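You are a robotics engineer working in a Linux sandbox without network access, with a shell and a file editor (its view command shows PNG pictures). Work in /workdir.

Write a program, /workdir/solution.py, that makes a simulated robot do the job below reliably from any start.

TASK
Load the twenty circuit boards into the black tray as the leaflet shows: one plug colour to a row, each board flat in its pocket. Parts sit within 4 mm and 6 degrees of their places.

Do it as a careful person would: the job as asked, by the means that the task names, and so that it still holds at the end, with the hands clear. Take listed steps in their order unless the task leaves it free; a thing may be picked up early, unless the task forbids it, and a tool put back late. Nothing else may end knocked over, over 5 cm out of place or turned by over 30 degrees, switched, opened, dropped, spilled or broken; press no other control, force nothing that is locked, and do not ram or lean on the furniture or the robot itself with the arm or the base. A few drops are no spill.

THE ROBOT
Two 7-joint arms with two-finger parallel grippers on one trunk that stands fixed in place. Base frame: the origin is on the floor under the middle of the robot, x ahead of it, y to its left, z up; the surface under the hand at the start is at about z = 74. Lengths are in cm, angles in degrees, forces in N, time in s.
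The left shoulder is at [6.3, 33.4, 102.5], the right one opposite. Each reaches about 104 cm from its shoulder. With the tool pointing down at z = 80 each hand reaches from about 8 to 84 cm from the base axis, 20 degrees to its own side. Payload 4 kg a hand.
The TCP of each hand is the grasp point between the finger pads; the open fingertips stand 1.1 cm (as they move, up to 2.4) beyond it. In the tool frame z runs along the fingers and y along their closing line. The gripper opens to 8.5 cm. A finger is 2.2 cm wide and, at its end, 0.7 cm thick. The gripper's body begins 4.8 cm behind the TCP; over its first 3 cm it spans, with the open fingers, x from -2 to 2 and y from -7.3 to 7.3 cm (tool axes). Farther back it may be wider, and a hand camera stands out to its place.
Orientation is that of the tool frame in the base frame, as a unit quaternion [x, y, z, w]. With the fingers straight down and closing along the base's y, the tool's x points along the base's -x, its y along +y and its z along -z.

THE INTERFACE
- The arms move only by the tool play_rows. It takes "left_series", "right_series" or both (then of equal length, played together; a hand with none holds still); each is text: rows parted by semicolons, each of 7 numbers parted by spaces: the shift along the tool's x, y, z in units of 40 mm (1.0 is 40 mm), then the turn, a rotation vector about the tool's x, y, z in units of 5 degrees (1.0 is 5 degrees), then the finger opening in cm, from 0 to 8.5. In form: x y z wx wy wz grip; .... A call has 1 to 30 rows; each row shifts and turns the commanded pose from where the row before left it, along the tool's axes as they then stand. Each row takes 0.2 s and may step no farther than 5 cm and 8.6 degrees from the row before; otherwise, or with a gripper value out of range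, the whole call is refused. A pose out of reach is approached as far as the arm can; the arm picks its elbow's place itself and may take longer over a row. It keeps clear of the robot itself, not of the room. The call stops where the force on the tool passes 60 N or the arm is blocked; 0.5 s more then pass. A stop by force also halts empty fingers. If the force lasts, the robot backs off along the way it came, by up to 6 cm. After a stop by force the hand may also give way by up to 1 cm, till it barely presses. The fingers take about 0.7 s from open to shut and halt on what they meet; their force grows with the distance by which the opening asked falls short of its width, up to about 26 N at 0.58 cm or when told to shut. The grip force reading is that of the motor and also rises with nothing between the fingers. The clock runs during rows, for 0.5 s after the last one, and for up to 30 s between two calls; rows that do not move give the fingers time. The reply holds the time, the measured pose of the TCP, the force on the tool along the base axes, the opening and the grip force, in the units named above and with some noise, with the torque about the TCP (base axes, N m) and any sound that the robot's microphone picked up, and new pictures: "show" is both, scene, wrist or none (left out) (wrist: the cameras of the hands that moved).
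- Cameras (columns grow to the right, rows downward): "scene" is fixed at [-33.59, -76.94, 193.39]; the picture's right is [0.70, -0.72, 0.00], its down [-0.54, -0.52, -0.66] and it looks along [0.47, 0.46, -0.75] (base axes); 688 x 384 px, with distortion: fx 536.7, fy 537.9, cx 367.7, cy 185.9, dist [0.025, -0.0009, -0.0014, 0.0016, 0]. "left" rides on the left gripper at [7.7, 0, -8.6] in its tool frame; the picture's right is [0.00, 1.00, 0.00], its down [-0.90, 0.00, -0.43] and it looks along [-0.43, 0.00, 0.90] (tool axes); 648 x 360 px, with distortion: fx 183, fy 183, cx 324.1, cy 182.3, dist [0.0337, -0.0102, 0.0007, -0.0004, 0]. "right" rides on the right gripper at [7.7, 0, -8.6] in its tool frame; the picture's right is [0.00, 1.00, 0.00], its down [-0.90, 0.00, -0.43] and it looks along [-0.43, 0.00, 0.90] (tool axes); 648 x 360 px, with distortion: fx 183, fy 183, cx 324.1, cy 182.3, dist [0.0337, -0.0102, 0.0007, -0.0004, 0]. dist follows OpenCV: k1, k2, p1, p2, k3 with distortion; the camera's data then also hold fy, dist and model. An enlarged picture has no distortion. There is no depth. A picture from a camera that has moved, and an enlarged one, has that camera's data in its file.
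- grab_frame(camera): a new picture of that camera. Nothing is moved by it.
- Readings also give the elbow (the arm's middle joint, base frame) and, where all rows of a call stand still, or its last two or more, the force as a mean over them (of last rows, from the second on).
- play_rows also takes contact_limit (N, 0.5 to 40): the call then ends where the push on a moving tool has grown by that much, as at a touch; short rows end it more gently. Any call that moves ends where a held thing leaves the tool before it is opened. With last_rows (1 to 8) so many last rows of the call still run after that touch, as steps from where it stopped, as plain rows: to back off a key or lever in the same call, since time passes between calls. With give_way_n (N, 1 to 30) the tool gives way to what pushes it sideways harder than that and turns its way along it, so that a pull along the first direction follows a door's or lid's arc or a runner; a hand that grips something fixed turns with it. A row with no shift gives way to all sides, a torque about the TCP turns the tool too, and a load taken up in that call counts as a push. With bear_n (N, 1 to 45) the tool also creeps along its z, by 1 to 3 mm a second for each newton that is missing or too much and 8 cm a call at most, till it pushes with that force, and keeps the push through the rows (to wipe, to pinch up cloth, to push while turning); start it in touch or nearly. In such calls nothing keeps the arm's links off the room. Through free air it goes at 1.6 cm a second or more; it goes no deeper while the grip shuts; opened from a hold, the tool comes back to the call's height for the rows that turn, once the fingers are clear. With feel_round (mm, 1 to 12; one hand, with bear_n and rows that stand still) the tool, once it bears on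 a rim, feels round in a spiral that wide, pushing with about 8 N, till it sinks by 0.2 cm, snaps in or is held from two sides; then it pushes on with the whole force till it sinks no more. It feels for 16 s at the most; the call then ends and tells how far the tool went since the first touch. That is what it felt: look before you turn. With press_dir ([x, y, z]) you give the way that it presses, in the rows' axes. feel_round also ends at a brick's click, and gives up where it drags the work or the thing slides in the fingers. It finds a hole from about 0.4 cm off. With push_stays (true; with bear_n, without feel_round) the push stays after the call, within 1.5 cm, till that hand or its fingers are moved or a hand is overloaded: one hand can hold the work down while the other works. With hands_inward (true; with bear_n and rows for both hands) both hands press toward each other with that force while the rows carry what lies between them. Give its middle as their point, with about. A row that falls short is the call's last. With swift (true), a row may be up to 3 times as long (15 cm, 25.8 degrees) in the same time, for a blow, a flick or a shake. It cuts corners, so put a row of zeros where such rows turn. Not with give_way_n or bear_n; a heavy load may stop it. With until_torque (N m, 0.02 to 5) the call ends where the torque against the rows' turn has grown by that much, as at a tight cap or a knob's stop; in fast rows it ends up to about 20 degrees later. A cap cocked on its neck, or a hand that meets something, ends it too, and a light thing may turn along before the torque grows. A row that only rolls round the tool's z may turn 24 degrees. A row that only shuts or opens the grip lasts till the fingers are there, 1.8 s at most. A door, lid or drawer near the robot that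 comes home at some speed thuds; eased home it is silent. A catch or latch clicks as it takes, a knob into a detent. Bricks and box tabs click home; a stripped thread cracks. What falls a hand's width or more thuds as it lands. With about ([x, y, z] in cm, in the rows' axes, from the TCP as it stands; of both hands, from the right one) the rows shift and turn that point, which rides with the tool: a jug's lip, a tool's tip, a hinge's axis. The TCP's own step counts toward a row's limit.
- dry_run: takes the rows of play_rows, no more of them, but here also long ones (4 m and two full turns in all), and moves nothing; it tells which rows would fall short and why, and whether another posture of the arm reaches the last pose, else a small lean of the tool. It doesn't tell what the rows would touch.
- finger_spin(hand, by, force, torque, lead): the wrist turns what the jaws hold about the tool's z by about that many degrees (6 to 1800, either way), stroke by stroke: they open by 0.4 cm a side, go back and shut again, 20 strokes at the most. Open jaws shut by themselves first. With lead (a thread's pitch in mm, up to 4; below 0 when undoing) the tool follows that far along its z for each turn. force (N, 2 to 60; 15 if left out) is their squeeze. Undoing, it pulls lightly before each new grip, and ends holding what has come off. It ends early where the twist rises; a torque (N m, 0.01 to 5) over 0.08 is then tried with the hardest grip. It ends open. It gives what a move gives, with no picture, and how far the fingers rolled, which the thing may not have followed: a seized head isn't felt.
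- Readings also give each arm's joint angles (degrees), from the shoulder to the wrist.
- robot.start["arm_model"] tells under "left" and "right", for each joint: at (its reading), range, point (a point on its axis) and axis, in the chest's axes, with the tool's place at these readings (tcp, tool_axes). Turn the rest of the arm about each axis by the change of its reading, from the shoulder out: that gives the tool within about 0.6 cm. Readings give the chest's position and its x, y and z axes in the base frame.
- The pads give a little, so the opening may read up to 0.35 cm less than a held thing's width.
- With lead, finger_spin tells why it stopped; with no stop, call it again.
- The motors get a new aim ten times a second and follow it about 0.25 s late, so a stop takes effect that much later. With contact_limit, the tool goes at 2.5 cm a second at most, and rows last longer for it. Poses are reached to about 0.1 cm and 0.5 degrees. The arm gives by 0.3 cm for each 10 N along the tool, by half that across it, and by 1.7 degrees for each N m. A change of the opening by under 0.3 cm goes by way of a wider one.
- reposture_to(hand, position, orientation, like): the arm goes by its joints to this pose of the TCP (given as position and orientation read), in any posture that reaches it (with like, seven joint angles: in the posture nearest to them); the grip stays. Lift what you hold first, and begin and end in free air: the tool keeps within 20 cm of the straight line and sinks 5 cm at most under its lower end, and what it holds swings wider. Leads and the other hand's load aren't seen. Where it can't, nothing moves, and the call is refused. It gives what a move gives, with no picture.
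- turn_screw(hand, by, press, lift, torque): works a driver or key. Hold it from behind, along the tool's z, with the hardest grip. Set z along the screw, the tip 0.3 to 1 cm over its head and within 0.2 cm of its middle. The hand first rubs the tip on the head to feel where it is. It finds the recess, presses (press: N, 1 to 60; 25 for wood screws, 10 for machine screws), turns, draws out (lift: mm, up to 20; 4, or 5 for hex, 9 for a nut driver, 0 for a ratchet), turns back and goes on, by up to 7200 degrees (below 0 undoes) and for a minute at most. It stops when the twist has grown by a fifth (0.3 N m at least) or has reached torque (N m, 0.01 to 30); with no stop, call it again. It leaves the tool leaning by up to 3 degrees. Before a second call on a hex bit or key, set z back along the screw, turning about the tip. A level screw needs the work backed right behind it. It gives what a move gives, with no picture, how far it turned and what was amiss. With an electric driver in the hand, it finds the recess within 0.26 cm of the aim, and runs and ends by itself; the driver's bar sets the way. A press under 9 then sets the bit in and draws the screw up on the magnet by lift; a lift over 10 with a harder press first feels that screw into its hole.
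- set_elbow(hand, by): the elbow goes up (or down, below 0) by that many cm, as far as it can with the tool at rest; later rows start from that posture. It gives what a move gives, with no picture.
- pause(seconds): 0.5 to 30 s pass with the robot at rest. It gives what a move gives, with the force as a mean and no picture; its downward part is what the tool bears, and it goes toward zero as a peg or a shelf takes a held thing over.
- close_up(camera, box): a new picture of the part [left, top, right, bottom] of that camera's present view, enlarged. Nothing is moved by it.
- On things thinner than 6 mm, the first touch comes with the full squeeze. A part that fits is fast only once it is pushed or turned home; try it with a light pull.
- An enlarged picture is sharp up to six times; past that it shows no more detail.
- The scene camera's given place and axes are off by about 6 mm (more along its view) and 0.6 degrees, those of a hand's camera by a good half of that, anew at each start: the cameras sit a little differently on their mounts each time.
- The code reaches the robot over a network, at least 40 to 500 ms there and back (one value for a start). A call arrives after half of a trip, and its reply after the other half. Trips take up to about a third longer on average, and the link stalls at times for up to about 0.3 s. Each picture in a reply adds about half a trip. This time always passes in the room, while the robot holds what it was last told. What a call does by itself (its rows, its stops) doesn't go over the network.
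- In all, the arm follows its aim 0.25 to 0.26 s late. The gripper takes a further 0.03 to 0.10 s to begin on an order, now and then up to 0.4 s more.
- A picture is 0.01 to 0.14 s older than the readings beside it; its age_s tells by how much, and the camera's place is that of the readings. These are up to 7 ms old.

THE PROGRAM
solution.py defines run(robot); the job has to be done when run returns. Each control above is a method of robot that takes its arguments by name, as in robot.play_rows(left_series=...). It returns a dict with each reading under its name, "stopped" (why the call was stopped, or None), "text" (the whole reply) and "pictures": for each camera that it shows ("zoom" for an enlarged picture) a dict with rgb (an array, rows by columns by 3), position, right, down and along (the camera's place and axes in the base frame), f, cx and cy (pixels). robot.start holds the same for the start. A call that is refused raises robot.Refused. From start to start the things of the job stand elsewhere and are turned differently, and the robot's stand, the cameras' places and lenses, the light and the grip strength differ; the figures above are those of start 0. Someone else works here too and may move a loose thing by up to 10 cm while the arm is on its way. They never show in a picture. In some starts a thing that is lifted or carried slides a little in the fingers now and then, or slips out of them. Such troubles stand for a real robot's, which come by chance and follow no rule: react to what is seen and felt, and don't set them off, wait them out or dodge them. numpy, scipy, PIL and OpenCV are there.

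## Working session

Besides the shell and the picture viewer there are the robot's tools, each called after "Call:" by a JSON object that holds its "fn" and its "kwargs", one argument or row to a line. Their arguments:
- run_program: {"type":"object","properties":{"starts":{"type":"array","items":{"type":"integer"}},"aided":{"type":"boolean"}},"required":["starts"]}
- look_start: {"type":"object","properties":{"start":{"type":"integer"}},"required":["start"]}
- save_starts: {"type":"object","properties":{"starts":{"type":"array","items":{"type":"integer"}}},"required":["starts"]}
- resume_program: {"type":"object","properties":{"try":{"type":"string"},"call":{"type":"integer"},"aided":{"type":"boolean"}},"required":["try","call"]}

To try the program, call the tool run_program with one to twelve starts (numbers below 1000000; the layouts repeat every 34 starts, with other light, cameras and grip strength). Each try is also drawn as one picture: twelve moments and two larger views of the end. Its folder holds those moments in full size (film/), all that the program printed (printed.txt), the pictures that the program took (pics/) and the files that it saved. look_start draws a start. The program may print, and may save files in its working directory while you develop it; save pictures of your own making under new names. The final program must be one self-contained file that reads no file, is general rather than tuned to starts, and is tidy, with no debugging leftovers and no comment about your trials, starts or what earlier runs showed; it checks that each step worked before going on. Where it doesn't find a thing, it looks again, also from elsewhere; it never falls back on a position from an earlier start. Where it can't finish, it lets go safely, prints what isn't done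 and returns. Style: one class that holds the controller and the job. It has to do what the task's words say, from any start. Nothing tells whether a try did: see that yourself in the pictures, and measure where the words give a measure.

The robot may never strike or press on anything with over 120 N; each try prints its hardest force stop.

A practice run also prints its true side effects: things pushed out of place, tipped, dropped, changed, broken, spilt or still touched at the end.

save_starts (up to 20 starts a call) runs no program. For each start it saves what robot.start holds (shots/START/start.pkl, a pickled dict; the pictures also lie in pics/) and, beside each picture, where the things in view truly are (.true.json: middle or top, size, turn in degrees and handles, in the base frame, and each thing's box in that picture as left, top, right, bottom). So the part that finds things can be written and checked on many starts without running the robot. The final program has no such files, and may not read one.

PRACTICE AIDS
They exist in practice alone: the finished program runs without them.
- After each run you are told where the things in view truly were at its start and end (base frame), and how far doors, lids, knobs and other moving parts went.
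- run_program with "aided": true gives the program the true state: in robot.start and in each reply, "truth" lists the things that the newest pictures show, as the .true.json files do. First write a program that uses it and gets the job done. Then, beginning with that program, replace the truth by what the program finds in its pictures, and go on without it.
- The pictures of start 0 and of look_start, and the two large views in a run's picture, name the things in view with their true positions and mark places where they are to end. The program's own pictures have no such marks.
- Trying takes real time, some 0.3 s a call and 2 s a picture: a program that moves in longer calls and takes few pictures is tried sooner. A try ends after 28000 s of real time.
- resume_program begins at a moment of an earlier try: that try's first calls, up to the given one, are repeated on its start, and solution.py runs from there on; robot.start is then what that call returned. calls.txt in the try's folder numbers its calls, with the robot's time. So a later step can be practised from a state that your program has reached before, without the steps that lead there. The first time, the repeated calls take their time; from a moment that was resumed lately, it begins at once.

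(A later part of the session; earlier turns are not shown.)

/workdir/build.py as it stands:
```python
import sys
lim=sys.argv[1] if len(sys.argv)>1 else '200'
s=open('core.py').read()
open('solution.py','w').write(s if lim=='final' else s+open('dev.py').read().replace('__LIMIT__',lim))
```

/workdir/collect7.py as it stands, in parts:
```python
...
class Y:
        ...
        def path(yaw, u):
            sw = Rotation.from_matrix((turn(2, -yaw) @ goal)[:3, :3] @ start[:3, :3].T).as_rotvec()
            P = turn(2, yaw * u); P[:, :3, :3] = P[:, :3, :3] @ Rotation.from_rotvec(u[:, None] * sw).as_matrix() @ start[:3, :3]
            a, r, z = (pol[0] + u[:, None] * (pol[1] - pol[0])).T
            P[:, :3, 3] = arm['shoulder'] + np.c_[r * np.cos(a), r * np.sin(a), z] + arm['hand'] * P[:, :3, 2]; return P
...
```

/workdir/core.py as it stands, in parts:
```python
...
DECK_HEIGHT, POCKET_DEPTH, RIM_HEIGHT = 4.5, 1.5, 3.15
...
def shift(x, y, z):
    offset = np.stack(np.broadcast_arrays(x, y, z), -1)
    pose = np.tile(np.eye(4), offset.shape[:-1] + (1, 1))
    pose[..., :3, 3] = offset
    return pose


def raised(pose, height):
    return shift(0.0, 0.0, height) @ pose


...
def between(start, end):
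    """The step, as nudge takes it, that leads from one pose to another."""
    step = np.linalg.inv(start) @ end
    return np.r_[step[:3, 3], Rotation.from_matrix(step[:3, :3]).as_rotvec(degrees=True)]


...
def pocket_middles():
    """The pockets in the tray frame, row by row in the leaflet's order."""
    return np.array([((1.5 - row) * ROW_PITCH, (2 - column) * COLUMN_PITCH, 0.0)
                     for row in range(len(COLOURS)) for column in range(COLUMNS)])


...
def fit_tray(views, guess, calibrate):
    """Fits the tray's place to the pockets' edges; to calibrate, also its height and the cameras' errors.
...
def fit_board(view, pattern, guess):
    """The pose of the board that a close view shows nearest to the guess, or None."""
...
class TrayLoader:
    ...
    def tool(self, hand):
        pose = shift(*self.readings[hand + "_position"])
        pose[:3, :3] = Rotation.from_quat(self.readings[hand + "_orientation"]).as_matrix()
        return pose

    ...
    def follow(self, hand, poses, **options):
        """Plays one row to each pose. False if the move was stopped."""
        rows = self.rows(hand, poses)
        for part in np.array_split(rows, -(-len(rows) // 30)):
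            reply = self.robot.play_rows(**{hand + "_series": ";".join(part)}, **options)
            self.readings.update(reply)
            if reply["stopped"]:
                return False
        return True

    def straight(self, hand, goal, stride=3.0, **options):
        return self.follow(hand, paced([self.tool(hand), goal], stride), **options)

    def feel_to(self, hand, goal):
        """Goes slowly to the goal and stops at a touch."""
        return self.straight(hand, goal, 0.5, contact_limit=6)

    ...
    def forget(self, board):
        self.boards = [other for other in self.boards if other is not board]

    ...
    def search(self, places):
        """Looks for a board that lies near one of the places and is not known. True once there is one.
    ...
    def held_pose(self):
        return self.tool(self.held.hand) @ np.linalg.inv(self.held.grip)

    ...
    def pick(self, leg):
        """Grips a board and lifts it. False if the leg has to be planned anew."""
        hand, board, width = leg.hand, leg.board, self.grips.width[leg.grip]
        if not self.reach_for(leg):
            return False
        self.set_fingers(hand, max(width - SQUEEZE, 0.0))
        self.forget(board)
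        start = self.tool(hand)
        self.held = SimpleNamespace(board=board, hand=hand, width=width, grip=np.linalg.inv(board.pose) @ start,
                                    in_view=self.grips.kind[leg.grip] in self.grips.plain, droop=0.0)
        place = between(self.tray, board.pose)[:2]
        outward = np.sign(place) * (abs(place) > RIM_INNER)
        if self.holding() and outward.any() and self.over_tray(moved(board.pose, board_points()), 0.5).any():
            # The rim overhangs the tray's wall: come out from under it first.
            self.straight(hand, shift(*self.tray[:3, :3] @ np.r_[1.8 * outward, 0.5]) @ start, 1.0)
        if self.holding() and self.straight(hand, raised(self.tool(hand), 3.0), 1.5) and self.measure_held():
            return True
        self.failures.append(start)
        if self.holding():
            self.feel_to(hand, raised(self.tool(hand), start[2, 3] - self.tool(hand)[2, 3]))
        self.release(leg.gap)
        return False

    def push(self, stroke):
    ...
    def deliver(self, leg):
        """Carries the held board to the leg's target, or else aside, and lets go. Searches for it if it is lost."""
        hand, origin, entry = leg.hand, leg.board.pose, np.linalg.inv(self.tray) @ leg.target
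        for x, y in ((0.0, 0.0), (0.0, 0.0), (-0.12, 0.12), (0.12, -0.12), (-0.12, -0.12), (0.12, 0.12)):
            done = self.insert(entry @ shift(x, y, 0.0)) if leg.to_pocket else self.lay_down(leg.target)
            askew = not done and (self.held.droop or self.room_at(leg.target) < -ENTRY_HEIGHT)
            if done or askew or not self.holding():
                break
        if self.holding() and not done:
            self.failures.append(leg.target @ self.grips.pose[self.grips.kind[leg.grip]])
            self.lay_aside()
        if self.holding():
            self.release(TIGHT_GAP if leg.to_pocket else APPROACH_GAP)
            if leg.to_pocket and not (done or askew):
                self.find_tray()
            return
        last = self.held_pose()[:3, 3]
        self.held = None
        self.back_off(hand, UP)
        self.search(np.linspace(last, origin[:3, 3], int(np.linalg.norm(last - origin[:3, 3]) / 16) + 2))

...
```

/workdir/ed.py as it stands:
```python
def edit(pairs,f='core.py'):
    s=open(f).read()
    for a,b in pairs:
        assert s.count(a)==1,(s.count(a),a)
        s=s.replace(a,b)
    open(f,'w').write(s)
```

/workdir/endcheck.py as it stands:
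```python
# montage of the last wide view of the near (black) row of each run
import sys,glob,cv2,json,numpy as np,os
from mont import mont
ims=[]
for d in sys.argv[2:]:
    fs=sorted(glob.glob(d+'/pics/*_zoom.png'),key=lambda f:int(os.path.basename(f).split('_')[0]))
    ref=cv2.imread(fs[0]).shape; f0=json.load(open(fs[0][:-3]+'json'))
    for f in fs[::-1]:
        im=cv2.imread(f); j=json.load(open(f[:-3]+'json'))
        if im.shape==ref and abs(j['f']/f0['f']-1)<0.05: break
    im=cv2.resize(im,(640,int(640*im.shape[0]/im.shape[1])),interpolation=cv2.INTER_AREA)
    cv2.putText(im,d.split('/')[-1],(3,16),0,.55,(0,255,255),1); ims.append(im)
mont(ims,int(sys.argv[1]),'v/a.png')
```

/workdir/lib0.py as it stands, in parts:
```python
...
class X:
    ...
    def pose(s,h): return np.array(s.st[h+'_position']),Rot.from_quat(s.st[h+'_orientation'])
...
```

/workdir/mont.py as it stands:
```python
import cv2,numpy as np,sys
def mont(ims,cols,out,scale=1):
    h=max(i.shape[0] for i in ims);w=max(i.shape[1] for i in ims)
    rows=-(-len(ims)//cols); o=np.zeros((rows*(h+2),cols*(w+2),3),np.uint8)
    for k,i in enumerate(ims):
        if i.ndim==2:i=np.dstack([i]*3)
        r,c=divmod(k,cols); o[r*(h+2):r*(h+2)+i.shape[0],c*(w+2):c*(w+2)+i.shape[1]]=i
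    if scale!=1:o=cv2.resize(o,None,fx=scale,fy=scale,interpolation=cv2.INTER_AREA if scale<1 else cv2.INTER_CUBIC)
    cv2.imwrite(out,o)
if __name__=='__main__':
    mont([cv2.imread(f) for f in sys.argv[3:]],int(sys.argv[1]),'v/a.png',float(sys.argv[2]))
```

View /workdir/v/a.png

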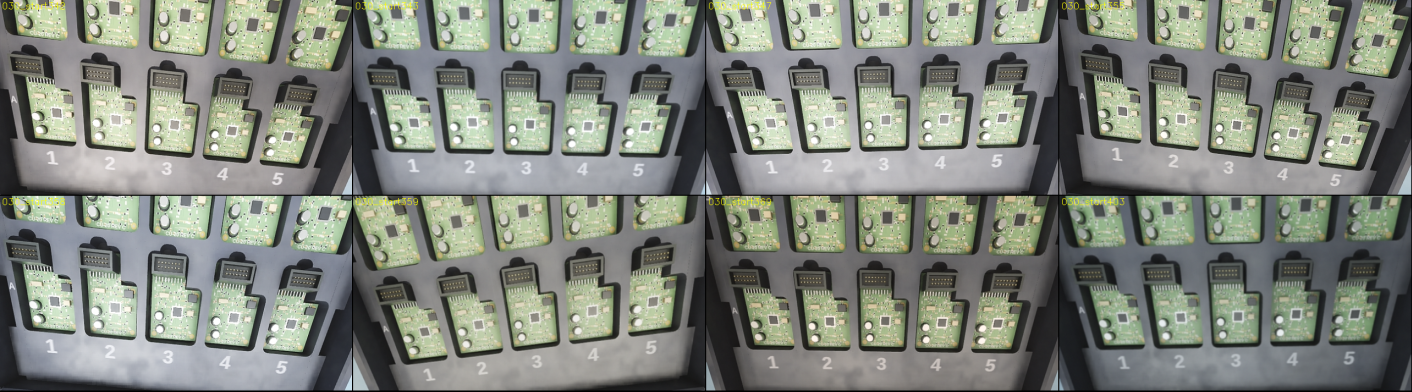

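```bash
cd /workdir && cat > e17.py <<'EOF'
from ed import edit
edit([
('''        last = self.held_pose()[:3, 3]
        self.held = None
''','''        print(f"A board ({leg.board.colour} plug) has slipped from the {hand} hand; looking for it.")
        last = self.held_pose()[:3, 3]
        self.held = None
'''),
('''            self.feel_to(hand, raised(self.tool(hand), start[2, 3] - self.tool(hand)[2, 3]))
''','''            self.feel_to(hand, raised(self.tool(hand), start[2, 3] - self.tool(hand)[2, 3]))
        else:
            print(f"A board ({board.colour} plug) has slipped from the {hand} hand while being picked up.")
'''),
('''            return True
        self.forget(board)
        self.search([board.pose[:3, 3]])
''','''            return True
        print(f"A board ({board.colour} plug) is not seen where it was; looking for it.")
        self.forget(board)
        self.search([board.pose[:3, 3]])
'''),
],f='core.py')
EOF
python3 e17.py && cp core.py core_v10.py && python3 build.py final && cmp core.py solution.py && python3 -c "import solution" && awk 'length>120' solution.py | wc -l; grep -n -E 'open\(|pickle|imwrite|truth|sleep|pause\(' solution.py; grep -n -E '#' solution.py | grep -v -E '# -----' | cut -c1-150; ls runs | grep -o -E '[0-9]+$' | sort -n -u | awk '$1>=400' | xargs
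```

```text
0
24:# The leaflet's steps: the rows from the far one to the near one, with all plugs pointing away.
29:# Tray frame: on the deck amid the pockets, x the way the plugs point.
32:ENTRY_HEIGHT = 0.5  # of a held board over its seat when the fingertips come near the deck
33:SEATED = (0.5, 0.5, 0.3, 3.0, 3.0, 5.0)  # how far from its seat a board on a pocket's floor can be measured
41:# Board frame: under the middle of the board, x toward the plug. A box is (low corner, high corner).
53:HANGING = 7.5  # how much lower a board reaches when it hangs from its plug
55:BURNT_OUT = 246  # the grey level over which a picture shows no detail
57:# Tool frame.
59:CLEAR_VIEW = (140, 0, 508, 204)  # the part of a hand's picture that the fingers leave free
61:CLEAR_VIEW_LEAN = 6.5            # between the middle of that part and the fingers' direction
64:HEADROOM = 1.8                   # under the hand and its load on the way
66:STEP_SIZES = np.array([1.0, 1.0, 1.0, 15.0, 15.0, 15.0])  # shifts and turns that move a board about alike
155:DOWN = turn(1, 180.0)  # the tool with its fingers straight down
779:        self.bench = None      # the pose in which the tray stood at first
781:        self.seats = None      # the pose of a board in each pocket
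784:        self.boards = []       # those that lie somewhere: pose, score, shades, colour, pocket
785:        self.held = None       # the one in a hand: board, hand, width, grip (the tool in its frame), in_view, droop
786:        self.failures = []     # poses of the tool at which picking or placing has failed
875:            # A board goes in a straight line if it can. It stays low, and away from the bench's edges.
1428:            # The rim overhangs the tray's wall: come out from under it first.
403
```

Call:
{"fn": "run_program", "kwargs": {
  "starts": [1020,2051,3074,4092,5116,6137,7160,8181,9203,10224,11245,12267]
}}

```text
start 1020: the program ran to its end; ended at 1029 s after 681 calls; force stops 0; side effects: none; picture: runs/031_start1020/film.png
truly, at the start (base frame, cm): white-plug board middle [61.2, -51.7, 75.1], turned -118.0 degrees; white-plug board middle [43.1, -25.7, 75.1], turned -58.0 degrees; white-plug board middle [29.7, -27.4, 75.1], turned 30.0 degrees; white-plug board middle [56.3, 32.4, 75.1], turned 106.0 degrees; white-plug board middle [47.9, -36.8, 75.1], turned 88.0 degrees; orange-plug board middle [70.2, -27.5, 75.1], turned -132.0 degrees; orange-plug board middle [26.9, 35.9, 75.1], turned -163.0 degrees; orange-plug board middle [42.6, 34.7, 75.1], turned 91.0 degrees; orange-plug board middle [30.1, 62.2, 75.1], turned -176.0 degrees; orange-plug board middle [48.0, -48.0, 75.1], turned 166.0 degrees; blue-plug board middle [42.0, 62.0, 75.2], turned -158.0 degrees; blue-plug board middle [54.6, -25.4, 75.2], turned -25.0 degrees; blue-plug board middle [61.1, 56.9, 75.2], turned -156.0 degrees; blue-plug board middle [59.4, -40.0, 75.2], turned -138.0 degrees; blue-plug board middle [32.9, -40.3,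 75.2], turned 115.0 degrees; black-plug board middle [29.1, -51.8, 75.2], turned -171.0 degrees
truly, at the end (base frame, cm): white-plug board middle [72.1, 5.2, 78.2], turned -89.0 degrees; white-plug board middle [71.8, 12.4, 78.2], turned -90.0 degrees; white-plug board middle [71.9, -9.8, 78.2], turned -90.0 degrees; white-plug board middle [71.9, 19.7, 78.2], turned -90.0 degrees; white-plug board middle [71.9, -2.3, 78.2], turned -90.0 degrees; orange-plug board middle [60.8, -2.4, 78.2], turned -90.0 degrees; orange-plug board middle [60.7, 19.6, 78.2], turned -90.0 degrees; orange-plug board middle [60.8, 4.8, 78.2], turned -90.0 degrees; orange-plug board middle [60.7, 12.4, 78.2], turned -90.0 degrees; orange-plug board middle [60.6, -9.6, 78.2], turned -90.0 degrees; blue-plug board middle [49.6, 19.7, 78.3], turned -90.0 degrees; blue-plug board middle [49.4, -2.3, 78.3], turned -90.0 degrees; blue-plug board middle [49.6, 12.4, 78.3], turned -90.0 degrees; blue-plug board middle [49.5, 5.0, 78.3], turned -90.0 degrees; blue-plug board middle [49.6, -9.7, 78.3], turned -90.0 degrees; black-plug board middle [38.3, -9.7, 78.3], turned -90.0 degrees
A board (white plug) has slipped from the left hand; looking for it.
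A board (orange plug) has slipped from the left hand; looking for it.
A board (black plug) has slipped from the right hand; looking for it.
All twenty boards sit in their pockets.

start 2051: the program ran to its end; ended at 887 s after 626 calls; force stops 0; side effects: none; picture: runs/031_start2051/film.png
truly, at the start (base frame, cm): white-plug board middle [67.3, -40.6, 75.1], turned 8.0 degrees; white-plug board middle [44.5, -25.5, 75.1], turned 167.0 degrees; white-plug board middle [31.9, -29.7, 75.1], turned -73.0 degrees; white-plug board middle [64.7, 35.6, 75.1], turned 53.0 degrees; white-plug board middle [45.1, -36.9, 75.1], turned 84.0 degrees; orange-plug board middle [71.5, -24.4, 75.1], turned -41.0 degrees; orange-plug board middle [32.1, 34.2, 75.1], turned -75.0 degrees; orange-plug board middle [52.6, 37.7, 75.1], turned 164.0 degrees; orange-plug board middle [30.0, 63.5, 75.1], turned -144.0 degrees; orange-plug board middle [44.4, -48.6, 75.1], turned -47.0 degrees; blue-plug board middle [42.3, 58.1, 75.2], turned -150.0 degrees; blue-plug board middle [56.8, -24.3, 75.2], turned 106.0 degrees; blue-plug board middle [74.2, 60.6, 75.2], turned -173.0 degrees; blue-plug board middle [56.7, -49.1, 75.2], turned 130.0 degrees; blue-plug board middle [33.7, -40.4, 75.2], turned -3.0 degrees; black-plug board middle [30.7, -55.5, 75.2], turned 17.0 degrees
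truly, at the end (base frame, cm): white-plug board middle [71.9, -2.3, 78.2], turned -91.0 degrees; white-plug board middle [71.9, 4.9, 78.2], turned -90.0 degrees; white-plug board middle [72.0, 12.3, 78.2], turned -90.0 degrees; white-plug board middle [71.9, 19.7, 78.2], turned -90.0 degrees; white-plug board middle [71.9, -9.8, 78.2], turned -90.0 degrees; orange-plug board middle [60.7, -2.5, 78.2], turned -90.0 degrees; orange-plug board middle [60.8, 5.0, 78.2], turned -90.0 degrees; orange-plug board middle [60.8, 12.4, 78.2], turned -90.0 degrees; orange-plug board middle [60.8, 19.6, 78.2], turned -90.0 degrees; orange-plug board middle [60.7, -9.7, 78.2], turned -90.0 degrees; blue-plug board middle [49.6, 19.7, 78.3], turned -90.0 degrees; blue-plug board middle [49.4, -2.2, 78.3], turned -90.0 degrees; blue-plug board middle [49.4, 12.4, 78.3], turned -91.0 degrees; blue-plug board middle [49.5, -9.8, 78.3], turned -90.0 degrees; blue-plug board middle [49.5, 5.1, 78.3], turned -90.0 degrees; black-plug board middle [38.2, -9.8, 78.3], turned -90.0 degrees
All twenty boards sit in their pockets.

start 3074: the program ran to its end; ended at 913 s after 618 calls; force stops 0; side effects: none; picture: runs/031_start3074/film.png
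truly, at the start (base frame, cm): white-plug board middle [66.7, -63.4, 75.1], turned 142.0 degrees; white-plug board middle [39.7, -59.8, 75.1], turned -178.0 degrees; white-plug board middle [59.6, -33.4, 75.1], turned 35.0 degrees; white-plug board middle [57.4, 22.8, 75.1], turned 4.0 degrees; white-plug board middle [45.8, -47.8, 75.1], turned 64.0 degrees; orange-plug board middle [78.2, -35.1, 75.1], turned -11.0 degrees; orange-plug board middle [32.7, 23.1, 75.1], turned 75.0 degrees; orange-plug board middle [45.0, 27.6, 75.1], turned 178.0 degrees; orange-plug board middle [30.8, 52.1, 75.1], turned -172.0 degrees; orange-plug board middle [48.8, -63.4, 75.1], turned 161.0 degrees; blue-plug board middle [48.4, 53.1, 75.2], turned 9.0 degrees; blue-plug board middle [75.5, -49.3, 75.2], turned -140.0 degrees; blue-plug board middle [68.5, 51.6, 75.2], turned 155.0 degrees; blue-plug board middle [59.4, -46.4, 75.2], turned 78.0 degrees; blue-plug board middle [32.7, -40.2, 75.2], turned 10.0 degrees; black-plug board middle [29.1, -58.7, 75.2], turned 40.0 degrees
truly, at the end (base frame, cm): white-plug board middle [71.9, 2.4, 78.2], turned -90.0 degrees; white-plug board middle [71.8, -19.7, 78.2], turned -90.0 degrees; white-plug board middle [71.9, -5.0, 78.2], turned -89.0 degrees; white-plug board middle [71.9, 9.7, 78.2], turned -90.0 degrees; white-plug board middle [71.9, -12.3, 78.2], turned -90.0 degrees; orange-plug board middle [60.7, -12.3, 78.2], turned -90.0 degrees; orange-plug board middle [60.7, -5.0, 78.2], turned -90.0 degrees; orange-plug board middle [60.7, 2.3, 78.2], turned -90.0 degrees; orange-plug board middle [60.8, 9.7, 78.2], turned -91.0 degrees; orange-plug board middle [60.6, -19.7, 78.2], turned -90.0 degrees; blue-plug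 board middle [49.6, 9.7, 78.3], turned -90.0 degrees; blue-plug board middle [49.5, -5.0, 78.3], turned -90.0 degrees; blue-plug board middle [49.6, 2.4, 78.3], turned -90.0 degrees; blue-plug board middle [49.6, -12.4, 78.3], turned -90.0 degrees; blue-plug board middle [49.6, -19.7, 78.3], turned -90.0 degrees; black-plug board middle [38.4, -12.4, 78.3], turned -90.0 degrees
All twenty boards sit in their pockets.

start 4092: the program ran to its end; ended at 1170 s after 661 calls; force stops 0; side effects: none; picture: runs/031_start4092/film.png
truly, at the start (base frame, cm): white-plug board middle [44.0, -56.3, 75.1], turned 97.0 degrees; white-plug board middle [45.5, -31.0, 75.1], turned 161.0 degrees; white-plug board middle [29.0, -27.7, 75.1], turned 77.0 degrees; white-plug board middle [57.5, 31.7, 75.1], turned 132.0 degrees; white-plug board middle [51.0, -45.8, 75.1], turned 59.0 degrees; orange-plug board middle [74.2, -30.8, 75.1], turned -15.0 degrees; orange-plug board middle [42.7, 35.7, 75.1], turned -105.0 degrees; orange-plug board middle [43.3, 27.0, 75.1], turned -89.0 degrees; orange-plug board middle [29.7, 57.0, 75.1], turned 69.0 degrees; orange-plug board middle [66.7, -42.7, 75.1], turned -121.0 degrees; blue-plug board middle [43.4, 60.2, 75.2], turned -83.0 degrees; blue-plug board middle [60.9, -27.3, 75.2], turned -86.0 degrees; blue-plug board middle [55.4, 48.5, 75.2], turned 18.0 degrees; blue-plug board middle [72.7, -56.3, 75.2], turned 112.0 degrees; blue-plug board middle [28.8, -47.7, 75.2], turned 45.0 degrees; black-plug board middle [45.4, -66.4, 75.2], turned -2.0 degrees
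truly, at the end (base frame, cm): white-plug board middle [71.9, -14.7, 78.2], turned -90.0 degrees; white-plug board middle [71.9, -7.4, 78.2], turned -91.0 degrees; white-plug board middle [72.0, 7.3, 78.2], turned -90.0 degrees; white-plug board middle [71.9, 14.7, 78.2], turned -90.0 degrees; white-plug board middle [71.9, 0.0, 78.2], turned -90.0 degrees; orange-plug board middle [60.7, -7.3, 78.2], turned -90.0 degrees; orange-plug board middle [60.8, 7.3, 78.2], turned -90.0 degrees; orange-plug board middle [60.7, 0.0, 78.2], turned -90.0 degrees; orange-plug board middle [60.7, 14.7, 78.2], turned -90.0 degrees; orange-plug board middle [60.8, -14.7, 78.2], turned -90.0 degrees; blue-plug board middle [49.6, 14.6, 78.3], turned -90.0 degrees; blue-plug board middle [49.5, -7.4, 78.3], turned -90.0 degrees; blue-plug board middle [49.5, 7.4, 78.3], turned -90.0 degrees; blue-plug board middle [49.5, 0.1, 78.3], turned -91.0 degrees; blue-plug board middle [49.5, -14.6, 78.3], turned -90.0 degrees; black-plug board middle [38.3, -14.6, 78.3], turned -90.0 degrees
A board (white plug) has slipped from the left hand; looking for it.
A board (white plug) has slipped from the right hand; looking for it.
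All twenty boards sit in their pockets.

start 5116: the program ran to its end; ended at 862 s after 628 calls; force stops 0; side effects: none; picture: runs/031_start5116/film.png
truly, at the start (base frame, cm): white-plug board middle [76.1, -45.0, 75.1], turned 161.0 degrees; white-plug board middle [55.8, -17.6, 75.1], turned 18.0 degrees; white-plug board middle [40.0, -19.3, 75.1], turned -110.0 degrees; white-plug board middle [65.0, 40.5, 75.1], turned -17.0 degrees; white-plug board middle [55.1, -30.5, 75.1], turned -65.0 degrees; orange-plug board middle [76.0, -19.4, 75.1], turned -9.0 degrees; orange-plug board middle [40.9, 39.6, 75.1], turned 138.0 degrees; orange-plug board middle [52.3, 37.7, 75.1], turned 8.0 degrees; orange-plug board middle [40.3, 67.5, 75.1], turned 144.0 degrees; orange-plug board middle [63.3, -49.1, 75.1], turned 107.0 degrees; blue-plug board middle [56.2, 67.1, 75.2], turned 4.0 degrees; blue-plug board middle [67.5, -18.6, 75.2], turned 0.0 degrees; blue-plug board middle [72.6, 52.4, 75.2], turned -68.0 degrees; blue-plug board middle [70.1, -30.9, 75.2], turned -103.0 degrees; blue-plug board middle [41.5, -32.5, 75.2], turned -17.0 degrees; black-plug board middle [41.3, -47.8, 75.2], turned -160.0 degrees
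truly, at the end (base frame, cm): white-plug board middle [82.0, 10.1, 78.2], turned -90.0 degrees; white-plug board middle [81.9, 2.7, 78.2], turned -90.0 degrees; white-plug board middle [82.1, 17.5, 78.2], turned -90.0 degrees; white-plug board middle [82.1, 24.8, 78.2], turned -90.0 degrees; white-plug board middle [81.9, -4.7, 78.2], turned -90.0 degrees; orange-plug board middle [70.7, 2.5, 78.2], turned -90.0 degrees; orange-plug board middle [70.8, 17.4, 78.2], turned -90.0 degrees; orange-plug board middle [70.8, 10.1, 78.2], turned -90.0 degrees; orange-plug board middle [70.8, 24.8, 78.2], turned -90.0 degrees; orange-plug board middle [70.7, -4.8, 78.2], turned -90.0 degrees; blue-plug board middle [59.6, 24.7, 78.3], turned -90.0 degrees; blue-plug board middle [59.6, -4.7, 78.3], turned -90.0 degrees; blue-plug board middle [59.6, 17.4, 78.3], turned -90.0 degrees; blue-plug board middle [59.5, 2.6, 78.3], turned -90.0 degrees; blue-plug board middle [59.7, 10.1, 78.3], turned -90.0 degrees; black-plug board middle [48.3, -4.7, 78.3], turned -90.0 degrees
A board (orange plug) has slipped from the right hand; looking for it.
All twenty boards sit in their pockets.

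start 6137: the program ran to its end; ended at 910 s after 612 calls; force stops 0; side effects: none; picture: runs/031_start6137/film.png
truly, at the start (base frame, cm): white-plug board middle [70.8, -58.0, 75.1], turned -67.0 degrees; white-plug board middle [43.5, -38.7, 75.1], turned -16.0 degrees; white-plug board middle [31.7, -37.7, 75.1], turned 83.0 degrees; white-plug board middle [58.5, 20.1, 75.1], turned 66.0 degrees; white-plug board middle [42.2, -52.0, 75.1], turned -173.0 degrees; orange-plug board middle [72.4, -44.1, 75.1], turned 10.0 degrees; orange-plug board middle [31.9, 18.8, 75.1], turned 30.0 degrees; orange-plug board middle [77.5, 36.1, 75.1], turned 44.0 degrees; orange-plug board middle [32.7, 47.3, 75.1], turned 8.0 degrees; orange-plug board middle [45.0, -66.8, 75.1], turned 152.0 degrees; blue-plug board middle [45.8, 47.6, 75.2], turned -90.0 degrees; blue-plug board middle [61.2, -39.4, 75.2], turned -7.0 degrees; blue-plug board middle [58.4, 45.5, 75.2], turned 97.0 degrees; blue-plug board middle [58.7, -54.0, 75.2], turned 152.0 degrees; blue-plug board middle [28.6, -54.9, 75.2], turned 78.0 degrees; black-plug board middle [33.8, -65.4, 75.2], turned 91.0 degrees
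truly, at the end (base frame, cm): white-plug board middle [72.0, -2.6, 78.2], turned -90.0 degrees; white-plug board middle [71.9, -10.0, 78.2], turned -90.0 degrees; white-plug board middle [72.0, -24.7, 78.2], turned -90.0 degrees; white-plug board middle [71.9, 4.7, 78.2], turned -90.0 degrees; white-plug board middle [71.9, -17.4, 78.2], turned -90.0 degrees; orange-plug board middle [60.7, -17.4, 78.2], turned -90.0 degrees; orange-plug board middle [60.8, -10.1, 78.2], turned -90.0 degrees; orange-plug board middle [60.8, -2.6, 78.2], turned -90.0 degrees; orange-plug board middle [60.7, 4.8, 78.2], turned -91.0 degrees; orange-plug board middle [60.7, -24.7, 78.2], turned -90.0 degrees; blue-plug board middle [49.6, 4.7, 78.3], turned -91.0 degrees; blue-plug board middle [49.5, -10.0, 78.3], turned -90.0 degrees; blue-plug board middle [49.5, -2.7, 78.3], turned -89.0 degrees; blue-plug board middle [49.5, -17.3, 78.3], turned -89.0 degrees; blue-plug board middle [49.5, -24.7, 78.3], turned -90.0 degrees; black-plug board middle [38.4, -24.7, 78.3], turned -90.0 degrees
All twenty boards sit in their pockets.

start 7160: the program ran to its end; ended at 1040 s after 628 calls; force stops 0; side effects: none; picture: runs/031_start7160/film.png
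truly, at the start (base frame, cm): white-plug board middle [53.2, -56.4, 75.1], turned -8.0 degrees; white-plug board middle [43.5, -52.8, 75.1], turned -23.0 degrees; white-plug board middle [27.7, -31.4, 75.1], turned 131.0 degrees; white-plug board middle [64.5, 31.5, 75.1], turned -102.0 degrees; white-plug board middle [54.5, -43.9, 75.1], turned -83.0 degrees; orange-plug board middle [66.8, -29.8, 75.1], turned -82.0 degrees; orange-plug board middle [27.0, 29.8, 75.1], turned 140.0 degrees; orange-plug board middle [44.6, 31.2, 75.1], turned 48.0 degrees; orange-plug board middle [36.2, 60.2, 75.1], turned 94.0 degrees; orange-plug board middle [68.0, -55.5, 75.1], turned 52.0 degrees; blue-plug board middle [71.7, 44.9, 75.2], turned 168.0 degrees; blue-plug board middle [42.5, -25.9, 75.2], turned 84.0 degrees; blue-plug board middle [50.8, 57.3, 75.2], turned 34.0 degrees; blue-plug board middle [53.9, -31.1, 75.2], turned -165.0 degrees; blue-plug board middle [28.7, -43.6, 75.2], turned 34.0 degrees; black-plug board middle [30.0, -59.1, 75.2], turned -86.0 degrees
truly, at the end (base frame, cm): white-plug board middle [72.0, -7.4, 78.2], turned -90.0 degrees; white-plug board middle [72.0, -14.7, 78.2], turned -90.0 degrees; white-plug board middle [72.0, 7.4, 78.2], turned -90.0 degrees; white-plug board middle [72.0, 14.5, 78.2], turned -90.0 degrees; white-plug board middle [71.9, -0.1, 78.2], turned -90.0 degrees; orange-plug board middle [60.8, -14.8, 78.2], turned -90.0 degrees; orange-plug board middle [60.8, 14.7, 78.2], turned -90.0 degrees; orange-plug board middle [60.7, -0.1, 78.2], turned -90.0 degrees; orange-plug board middle [60.7, 7.4, 78.2], turned -90.0 degrees; orange-plug board middle [60.8, -7.3, 78.2], turned -90.0 degrees; blue-plug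 board middle [49.5, 7.3, 78.3], turned -90.0 degrees; blue-plug board middle [49.7, 0.0, 78.3], turned -90.0 degrees; blue-plug board middle [49.5, 14.7, 78.3], turned -90.0 degrees; blue-plug board middle [49.6, -7.2, 78.3], turned -90.0 degrees; blue-plug board middle [49.6, -14.6, 78.3], turned -90.0 degrees; black-plug board middle [38.3, -14.8, 78.3], turned -90.0 degrees
All twenty boards sit in their pockets.

start 8181: the program ran to its end; ended at 1054 s after 709 calls; force stops 0; side effects: none; picture: runs/031_start8181/film.png
truly, at the start (base frame, cm): white-plug board middle [65.8, -55.2, 75.1], turned -61.0 degrees; white-plug board middle [81.2, -44.2, 75.1], turned -116.0 degrees; white-plug board middle [40.0, -29.3, 75.1], turned -145.0 degrees; white-plug board middle [71.5, 28.3, 75.1], turned -168.0 degrees; white-plug board middle [68.3, -44.7, 75.1], turned 94.0 degrees; orange-plug board middle [80.4, -32.4, 75.1], turned -89.0 degrees; orange-plug board middle [39.2, 32.4, 75.1], turned -177.0 degrees; orange-plug board middle [58.6, 29.5, 75.1], turned 67.0 degrees; orange-plug board middle [39.1, 56.9, 75.1], turned -168.0 degrees; orange-plug board middle [41.3, -54.7, 75.1], turned -149.0 degrees; blue-plug board middle [51.4, 58.0, 75.2], turned -97.0 degrees; blue-plug board middle [67.4, -33.6, 75.2], turned -58.0 degrees; blue-plug board middle [70.0, 58.4, 75.2], turned 152.0 degrees; blue-plug board middle [52.8, -53.3, 75.2], turned 0.0 degrees; blue-plug board middle [43.0, -41.9, 75.2], turned 4.0 degrees; black-plug board middle [53.2, -37.4, 75.2], turned -124.0 degrees
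truly, at the end (base frame, cm): white-plug board middle [82.0, -14.8, 78.2], turned -90.0 degrees; white-plug board middle [82.0, 0.2, 78.2], turned -90.0 degrees; white-plug board middle [81.8, 14.8, 78.2], turned -90.0 degrees; white-plug board middle [82.0, 7.4, 78.2], turned -90.0 degrees; white-plug board middle [81.9, -7.5, 78.2], turned -90.0 degrees; orange-plug board middle [70.8, -7.4, 78.2], turned -90.0 degrees; orange-plug board middle [70.8, 7.3, 78.2], turned -90.0 degrees; orange-plug board middle [70.8, -0.2, 78.2], turned -90.0 degrees; orange-plug board middle [70.5, 14.5, 78.2], turned -91.0 degrees; orange-plug board middle [70.7, -14.7, 78.2], turned -90.0 degrees; blue-plug board middle [59.5, 14.5, 78.3], turned -90.0 degrees; blue-plug board middle [59.6, 0.0, 78.3], turned -91.0 degrees; blue-plug board middle [59.5, 7.3, 78.3], turned -90.0 degrees; blue-plug board middle [59.5, -7.3, 78.3], turned -90.0 degrees; blue-plug board middle [59.5, -14.7, 78.3], turned -90.0 degrees; black-plug board middle [48.3, -14.9, 78.3], turned -90.0 degrees
A board (white plug) has slipped from the right hand; looking for it.
A board (orange plug) has slipped from the right hand while being picked up.
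A board (orange plug) has slipped from the left hand while being picked up.
A board (black plug) has slipped from the left hand; looking for it.
All twenty boards sit in their pockets.

start 9203: the program ran to its end; ended at 1072 s after 657 calls; force stops 0; side effects: none; picture: runs/031_start9203/film.png
truly, at the start (base frame, cm): white-plug board middle [65.0, -58.1, 75.1], turned -106.0 degrees; white-plug board middle [44.0, -37.8, 75.1], turned -15.0 degrees; white-plug board middle [27.0, -58.6, 75.1], turned -69.0 degrees; white-plug board middle [74.3, 20.7, 75.1], turned 91.0 degrees; white-plug board middle [38.3, -55.6, 75.1], turned 173.0 degrees; orange-plug board middle [69.4, -34.7, 75.1], turned 90.0 degrees; orange-plug board middle [35.2, 31.8, 75.1], turned 162.0 degrees; orange-plug board middle [50.7, 26.5, 75.1], turned -103.0 degrees; orange-plug board middle [30.4, 53.1, 75.1], turned 102.0 degrees; orange-plug board middle [70.8, -47.4, 75.1], turned 58.0 degrees; blue-plug board middle [43.6, 56.0, 75.2], turned 94.0 degrees; blue-plug board middle [56.2, -32.8, 75.2], turned -19.0 degrees; blue-plug board middle [73.1, 51.7, 75.2], turned -69.0 degrees; blue-plug board middle [57.9, -46.8, 75.2], turned 23.0 degrees; blue-plug board middle [27.8, -35.9, 75.2], turned 31.0 degrees; black-plug board middle [52.2, -61.6, 75.2], turned 152.0 degrees
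truly, at the end (base frame, cm): white-plug board middle [71.9, 2.3, 78.2], turned -90.0 degrees; white-plug board middle [71.8, -4.9, 78.2], turned -90.0 degrees; white-plug board middle [71.9, -19.7, 78.2], turned -90.0 degrees; white-plug board middle [71.9, 9.7, 78.2], turned -90.0 degrees; white-plug board middle [71.9, -12.3, 78.2], turned -90.0 degrees; orange-plug board middle [60.7, -12.3, 78.2], turned -90.0 degrees; orange-plug board middle [60.8, -19.7, 78.2], turned -90.0 degrees; orange-plug board middle [60.7, 2.2, 78.2], turned -90.0 degrees; orange-plug board middle [60.6, 9.7, 78.2], turned -90.0 degrees; orange-plug board middle [60.8, -5.0, 78.2], turned -90.0 degrees; blue-plug board middle [49.6, 9.6, 78.3], turned -90.0 degrees; blue-plug board middle [49.5, -19.5, 78.3], turned -90.0 degrees; blue-plug board middle [49.8, 2.4, 78.3], turned -90.0 degrees; blue-plug board middle [49.4, -12.3, 78.3], turned -90.0 degrees; blue-plug board middle [49.7, -5.1, 78.3], turned -90.0 degrees; black-plug board middle [38.3, -19.6, 78.3], turned -90.0 degrees
A board (blue plug) has slipped from the right hand; looking for it.
All twenty boards sit in their pockets.

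start 10224: the program ran to its end; ended at 1121 s after 637 calls; force stops 0; side effects: none; picture: runs/031_start10224/film.png
truly, at the start (base frame, cm): white-plug board middle [62.1, -55.7, 75.1], turned 131.0 degrees; white-plug board middle [45.6, -25.8, 75.1], turned 166.0 degrees; white-plug board middle [30.5, -23.1, 75.1], turned 148.0 degrees; white-plug board middle [66.8, 35.9, 75.1], turned 1.0 degrees; white-plug board middle [39.0, -36.8, 75.1], turned 106.0 degrees; orange-plug board middle [70.3, -25.5, 75.1], turned 66.0 degrees; orange-plug board middle [30.2, 32.3, 75.1], turned 3.0 degrees; orange-plug board middle [40.6, 33.4, 75.1], turned -52.0 degrees; orange-plug board middle [31.6, 61.9, 75.1], turned 161.0 degrees; orange-plug board middle [45.2, -48.1, 75.1], turned -89.0 degrees; blue-plug board middle [46.7, 58.7, 75.2], turned -78.0 degrees; blue-plug board middle [57.3, -25.1, 75.2], turned 104.0 degrees; blue-plug board middle [59.8, 65.3, 75.2], turned 81.0 degrees; blue-plug board middle [60.4, -38.1, 75.2], turned 165.0 degrees; blue-plug board middle [26.3, -37.5, 75.2], turned -146.0 degrees; black-plug board middle [28.9, -50.8, 75.2], turned 38.0 degrees
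truly, at the end (base frame, cm): white-plug board middle [71.9, 4.9, 78.2], turned -90.0 degrees; white-plug board middle [71.7, -2.3, 78.2], turned -90.0 degrees; white-plug board middle [72.0, 12.5, 78.2], turned -90.0 degrees; white-plug board middle [72.0, 19.6, 78.2], turned -90.0 degrees; white-plug board middle [71.9, -9.9, 78.2], turned -89.0 degrees; orange-plug board middle [60.6, -2.4, 78.2], turned -90.0 degrees; orange-plug board middle [60.8, 19.7, 78.2], turned -90.0 degrees; orange-plug board middle [60.8, 4.8, 78.2], turned -90.0 degrees; orange-plug board middle [60.6, 12.3, 78.2], turned -90.0 degrees; orange-plug board middle [60.8, -9.7, 78.2], turned -90.0 degrees; blue-plug board middle [49.5, 19.6, 78.3], turned -91.0 degrees; blue-plug board middle [49.4, -2.4, 78.3], turned -90.0 degrees; blue-plug board middle [49.5, 12.2, 78.3], turned -90.0 degrees; blue-plug board middle [49.4, 5.0, 78.3], turned -91.0 degrees; blue-plug board middle [49.5, -9.6, 78.3], turned -90.0 degrees; black-plug board middle [38.2, -9.6, 78.3], turned -90.0 degrees
A board (orange plug) is not seen where it was; looking for it.
All twenty boards sit in their pockets.

start 11245: the program ran to its end; ended at 1017 s after 671 calls; force stops 0; side effects: none; picture: runs/031_start11245/film.png
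truly, at the start (base frame, cm): white-plug board middle [72.2, -27.5, 75.1], turned -23.0 degrees; white-plug board middle [39.5, -21.9, 75.1], turned -73.0 degrees; white-plug board middle [26.7, -23.3, 75.1], turned -164.0 degrees; white-plug board middle [57.0, 33.8, 75.1], turned -26.0 degrees; white-plug board middle [42.8, -35.3, 75.1], turned 130.0 degrees; orange-plug board middle [57.5, -27.8, 75.1], turned 56.0 degrees; orange-plug board middle [28.7, 39.2, 75.1], turned -39.0 degrees; orange-plug board middle [41.6, 35.0, 75.1], turned -158.0 degrees; orange-plug board middle [31.1, 61.0, 75.1], turned -118.0 degrees; orange-plug board middle [43.7, -48.5, 75.1], turned -168.0 degrees; blue-plug board middle [47.9, 64.4, 75.2], turned -161.0 degrees; blue-plug board middle [62.1, -53.8, 75.2], turned 138.0 degrees; blue-plug board middle [66.6, 59.5, 75.2], turned 113.0 degrees; blue-plug board middle [59.5, -40.1, 75.2], turned 139.0 degrees; blue-plug board middle [26.4, -38.8, 75.2], turned 117.0 degrees; black-plug board middle [28.7, -54.2, 75.2], turned -110.0 degrees
truly, at the end (base frame, cm): white-plug board middle [71.9, 5.0, 78.2], turned -90.0 degrees; white-plug board middle [72.0, -9.7, 78.2], turned -91.0 degrees; white-plug board middle [71.8, 12.3, 78.2], turned -90.0 degrees; white-plug board middle [72.0, 19.8, 78.2], turned -91.0 degrees; white-plug board middle [72.0, -2.4, 78.2], turned -90.0 degrees; orange-plug board middle [60.7, -2.4, 78.2], turned -90.0 degrees; orange-plug board middle [60.8, 19.7, 78.2], turned -90.0 degrees; orange-plug board middle [60.7, 4.9, 78.2], turned -90.0 degrees; orange-plug board middle [60.7, 12.2, 78.2], turned -91.0 degrees; orange-plug board middle [60.7, -9.8, 78.2], turned -90.0 degrees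; blue-plug board middle [49.7, 19.8, 78.3], turned -90.0 degrees; blue-plug board middle [49.7, 5.0, 78.3], turned -90.0 degrees; blue-plug board middle [49.6, 12.4, 78.3], turned -90.0 degrees; blue-plug board middle [49.5, -2.4, 78.3], turned -90.0 degrees; blue-plug board middle [49.4, -9.7, 78.3], turned -89.0 degrees; black-plug board middle [38.4, -9.7, 78.3], turned -90.0 degrees
A board (white plug) has slipped from the right hand; looking for it.
A board (blue plug) has slipped from the left hand while being picked up.
A board (black plug) has slipped from the left hand; looking for it.
All twenty boards sit in their pockets.

start 12267: the program ran to its end; ended at 913 s after 636 calls; force stops 0; side effects: none; picture: runs/031_start12267/film.png
truly, at the start (base frame, cm): white-plug board middle [53.9, -58.4, 75.1], turned -166.0 degrees; white-plug board middle [41.9, -33.7, 75.1], turned -167.0 degrees; white-plug board middle [28.3, -36.1, 75.1], turned 7.0 degrees; white-plug board middle [58.7, 40.3, 75.1], turned 77.0 degrees; white-plug board middle [43.7, -47.3, 75.1], turned 98.0 degrees; orange-plug board middle [66.1, -36.4, 75.1], turned 178.0 degrees; orange-plug board middle [26.3, 28.0, 75.1], turned 28.0 degrees; orange-plug board middle [63.1, 20.5, 75.1], turned -89.0 degrees; orange-plug board middle [44.6, 31.0, 75.1], turned -15.0 degrees; orange-plug board middle [31.2, -67.7, 75.1], turned 84.0 degrees; blue-plug board middle [57.7, 54.4, 75.2], turned 94.0 degrees; blue-plug board middle [55.8, -45.3, 75.2], turned 166.0 degrees; blue-plug board middle [46.5, 43.2, 75.2], turned -42.0 degrees; blue-plug board middle [71.2, -53.0, 75.2], turned -79.0 degrees; blue-plug board middle [29.5, -48.9, 75.2],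 turned -163.0 degrees; black-plug board middle [32.0, -59.5, 75.2], turned 90.0 degrees
truly, at the end (base frame, cm): white-plug board middle [72.0, 2.3, 78.2], turned -90.0 degrees; white-plug board middle [71.8, -12.4, 78.2], turned -90.0 degrees; white-plug board middle [71.9, -19.8, 78.2], turned -90.0 degrees; white-plug board middle [71.9, 9.8, 78.2], turned -90.0 degrees; white-plug board middle [72.0, -5.0, 78.2], turned -90.0 degrees; orange-plug board middle [60.8, -4.8, 78.2], turned -90.0 degrees; orange-plug board middle [60.7, -19.5, 78.2], turned -90.0 degrees; orange-plug board middle [60.6, 2.2, 78.2], turned -90.0 degrees; orange-plug board middle [60.7, 9.7, 78.2], turned -90.0 degrees; orange-plug board middle [60.7, -12.2, 78.2], turned -90.0 degrees; blue-plug board middle [49.6, 2.4, 78.3], turned -90.0 degrees; blue-plug board middle [49.6, -12.3, 78.3], turned -90.0 degrees; blue-plug board middle [49.5, 9.7, 78.3], turned -91.0 degrees; blue-plug board middle [49.6, -5.1, 78.3], turned -91.0 degrees; blue-plug board middle [49.8, -19.8, 78.3], turned -91.0 degrees; black-plug board middle [38.4, -19.7, 78.3], turned -90.0 degrees
All twenty boards sit in their pockets.
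```

```bash
cd /workdir && cat > t38.py <<'EOF'
import glob,os,json,pickle,cv2,numpy as np
from types import SimpleNamespace
from core import *
pattern=pickle.load(open('runs/030_start369/dev.pkl','rb'))['pattern']
trays={1020:(55,5),2051:(55,5),3074:(55,-5),4092:(55,0),5116:(65,10),6137:(55,-10),7160:(55,0),8181:(65,0),9203:(55,-5),10224:(55,5),11245:(55,5),12267:(55,-5)}
def load(f):
    j=json.load(open(f[:-3]+'json')); rgb=np.float32(cv2.imread(f)[...,::-1])
    g=lambda *k: next(np.array(j[x]) for x in j if any(x.startswith(y) for y in k))
    cam=shift(*g('position')); cam[:3,:3]=Rotation.from_matrix(np.c_[g('right'),g('down'),g('along')]).as_matrix()
    return SimpleNamespace(hand='left',rgb=rgb,grey=rgb.mean(2),camera=cam,focal=j['f'],centre=np.array([j['cx'],j['cy']]))
for s,(x,y) in trays.items():
    fs=sorted(glob.glob('runs/031_start%d/pics/*_zoom.png'%s),key=lambda f:int(os.path.basename(f).split('_')[0]))
    wide=load(fs[-6]); tray=fit_tray([wide],shift(x+.1,y,78.55),False)[0]
    seats=raised(tray@shift(*pocket_middles().T),-POCKET_DEPTH)[15:]
    d=np.array([between(seat,fit_board(wide,pattern,seat)) for seat in seats])
    print(s,'shift mm %.1f'%(10*np.hypot(d[:,0],d[:,1]).max()),'height spread mm %.1f'%(10*np.ptp(d[:,2])),'tilt %.1f'%np.hypot(d[:,3],d[:,4]).max(),'turn %.1f'%abs(d[:,5]).max())
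EOF
OMP_NUM_THREADS=1 python3 t38.py; cat runs/031*/printed.txt | grep -c slipped; grep -l slipped runs/031*/printed.txt | wc -l; python3 endcheck.py 4 runs/031_* && python3 -c "
import cv2; im=cv2.imread('v/a.png'); cv2.imwrite('v/a.png',cv2.resize(im,None,fx=.55,fy=.55,interpolation=cv2.INTER_AREA))"; cmp solution.py runs/031_start1020/solution.py && echo same
```

```text
1020 shift mm 2.0 height spread mm 0.9 tilt 0.8 turn 0.8
2051 shift mm 2.8 height spread mm 0.7 tilt 1.5 turn 0.5
3074 shift mm 3.0 height spread mm 1.2 tilt 1.4 turn 0.6
4092 shift mm 1.4 height spread mm 1.9 tilt 2.4 turn 0.2
5116 shift mm 1.2 height spread mm 0.6 tilt 4.0 turn 0.4
6137 shift mm 3.5 height spread mm 0.7 tilt 1.4 turn 0.3
7160 shift mm 2.7 height spread mm 1.5 tilt 0.9 turn 0.5
8181 shift mm 2.1 height spread mm 0.6 tilt 1.4 turn 0.5
9203 shift mm 2.5 height spread mm 2.0 tilt 1.1 turn 0.3
10224 shift mm 2.3 height spread mm 1.0 tilt 1.5 turn 0.8
11245 shift mm 2.8 height spread mm 1.0 tilt 1.7 turn 0.4
12267 shift mm 2.4 height spread mm 0.5 tilt 2.6 turn 0.4
14
6
same
```

View /workdir/v/a.png

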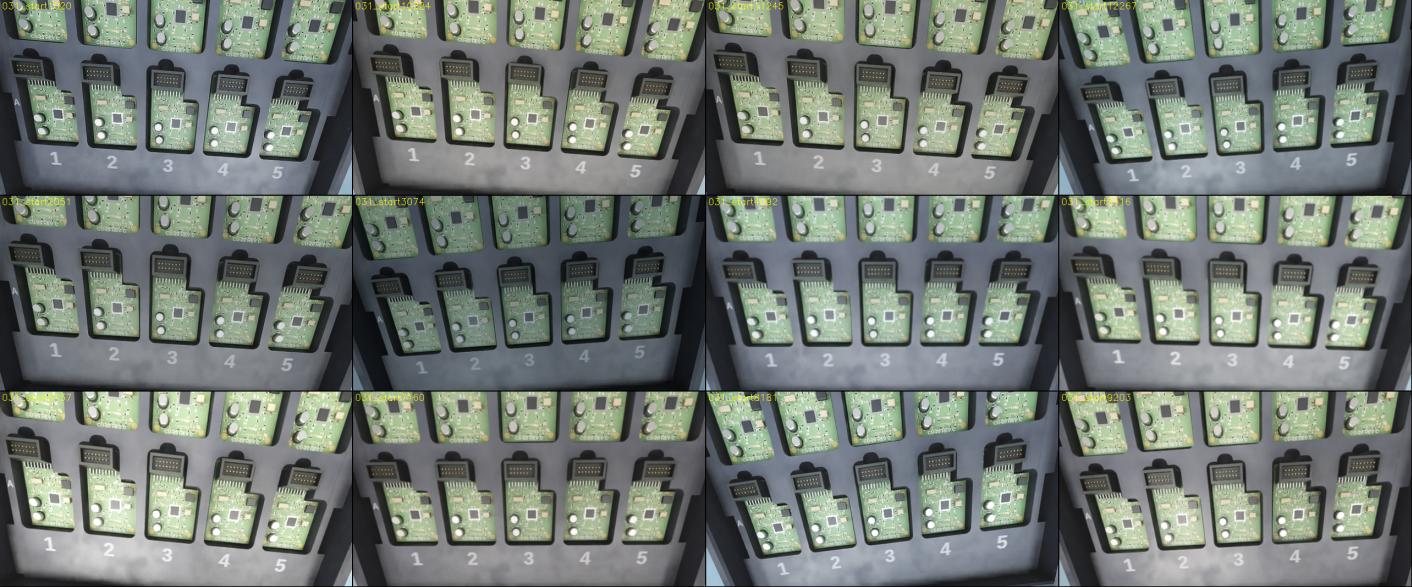

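View /workdir/runs/031_start8181/film.png

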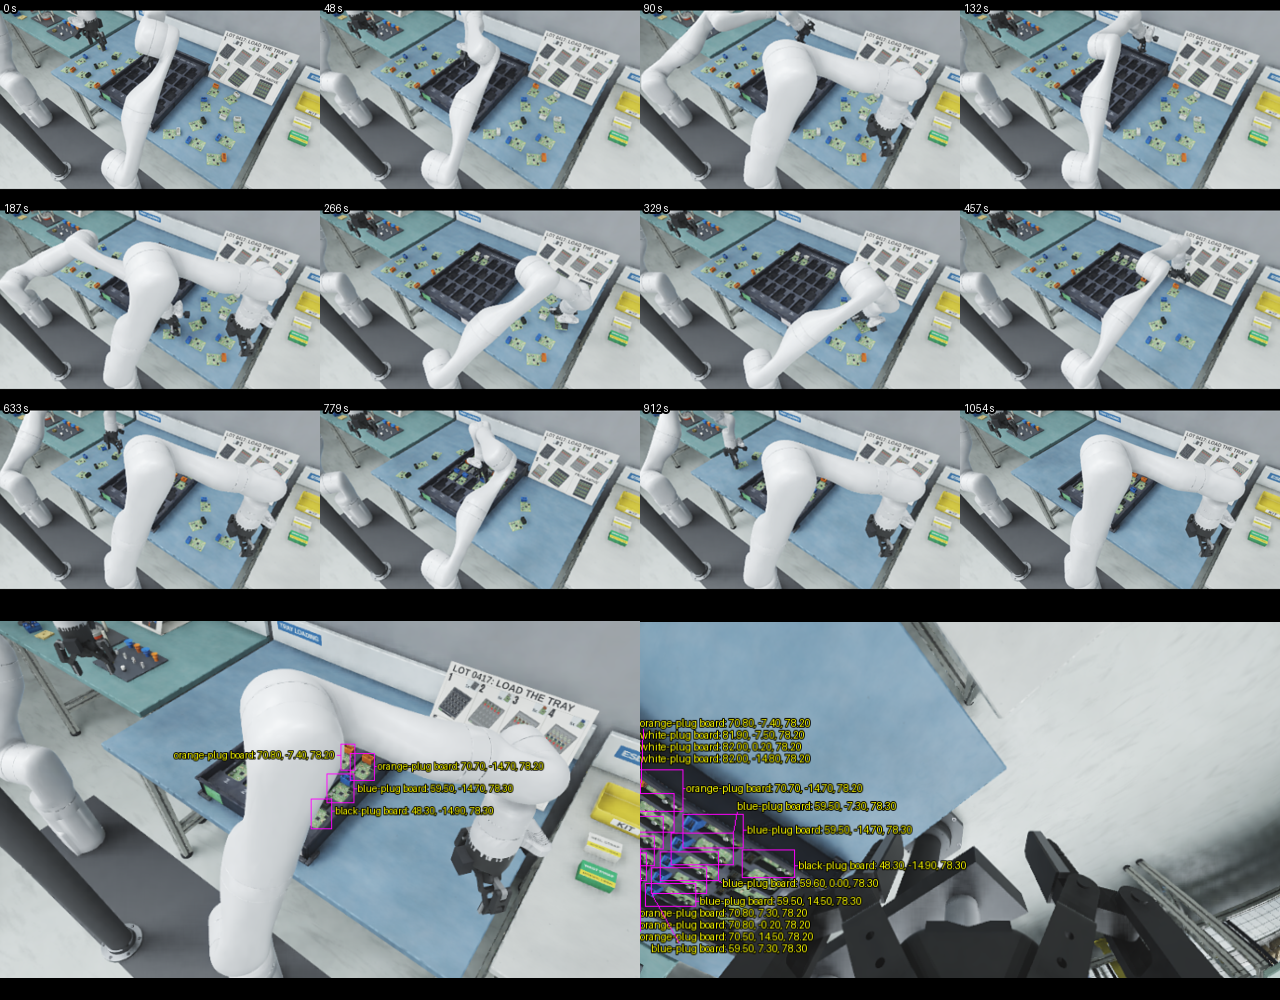

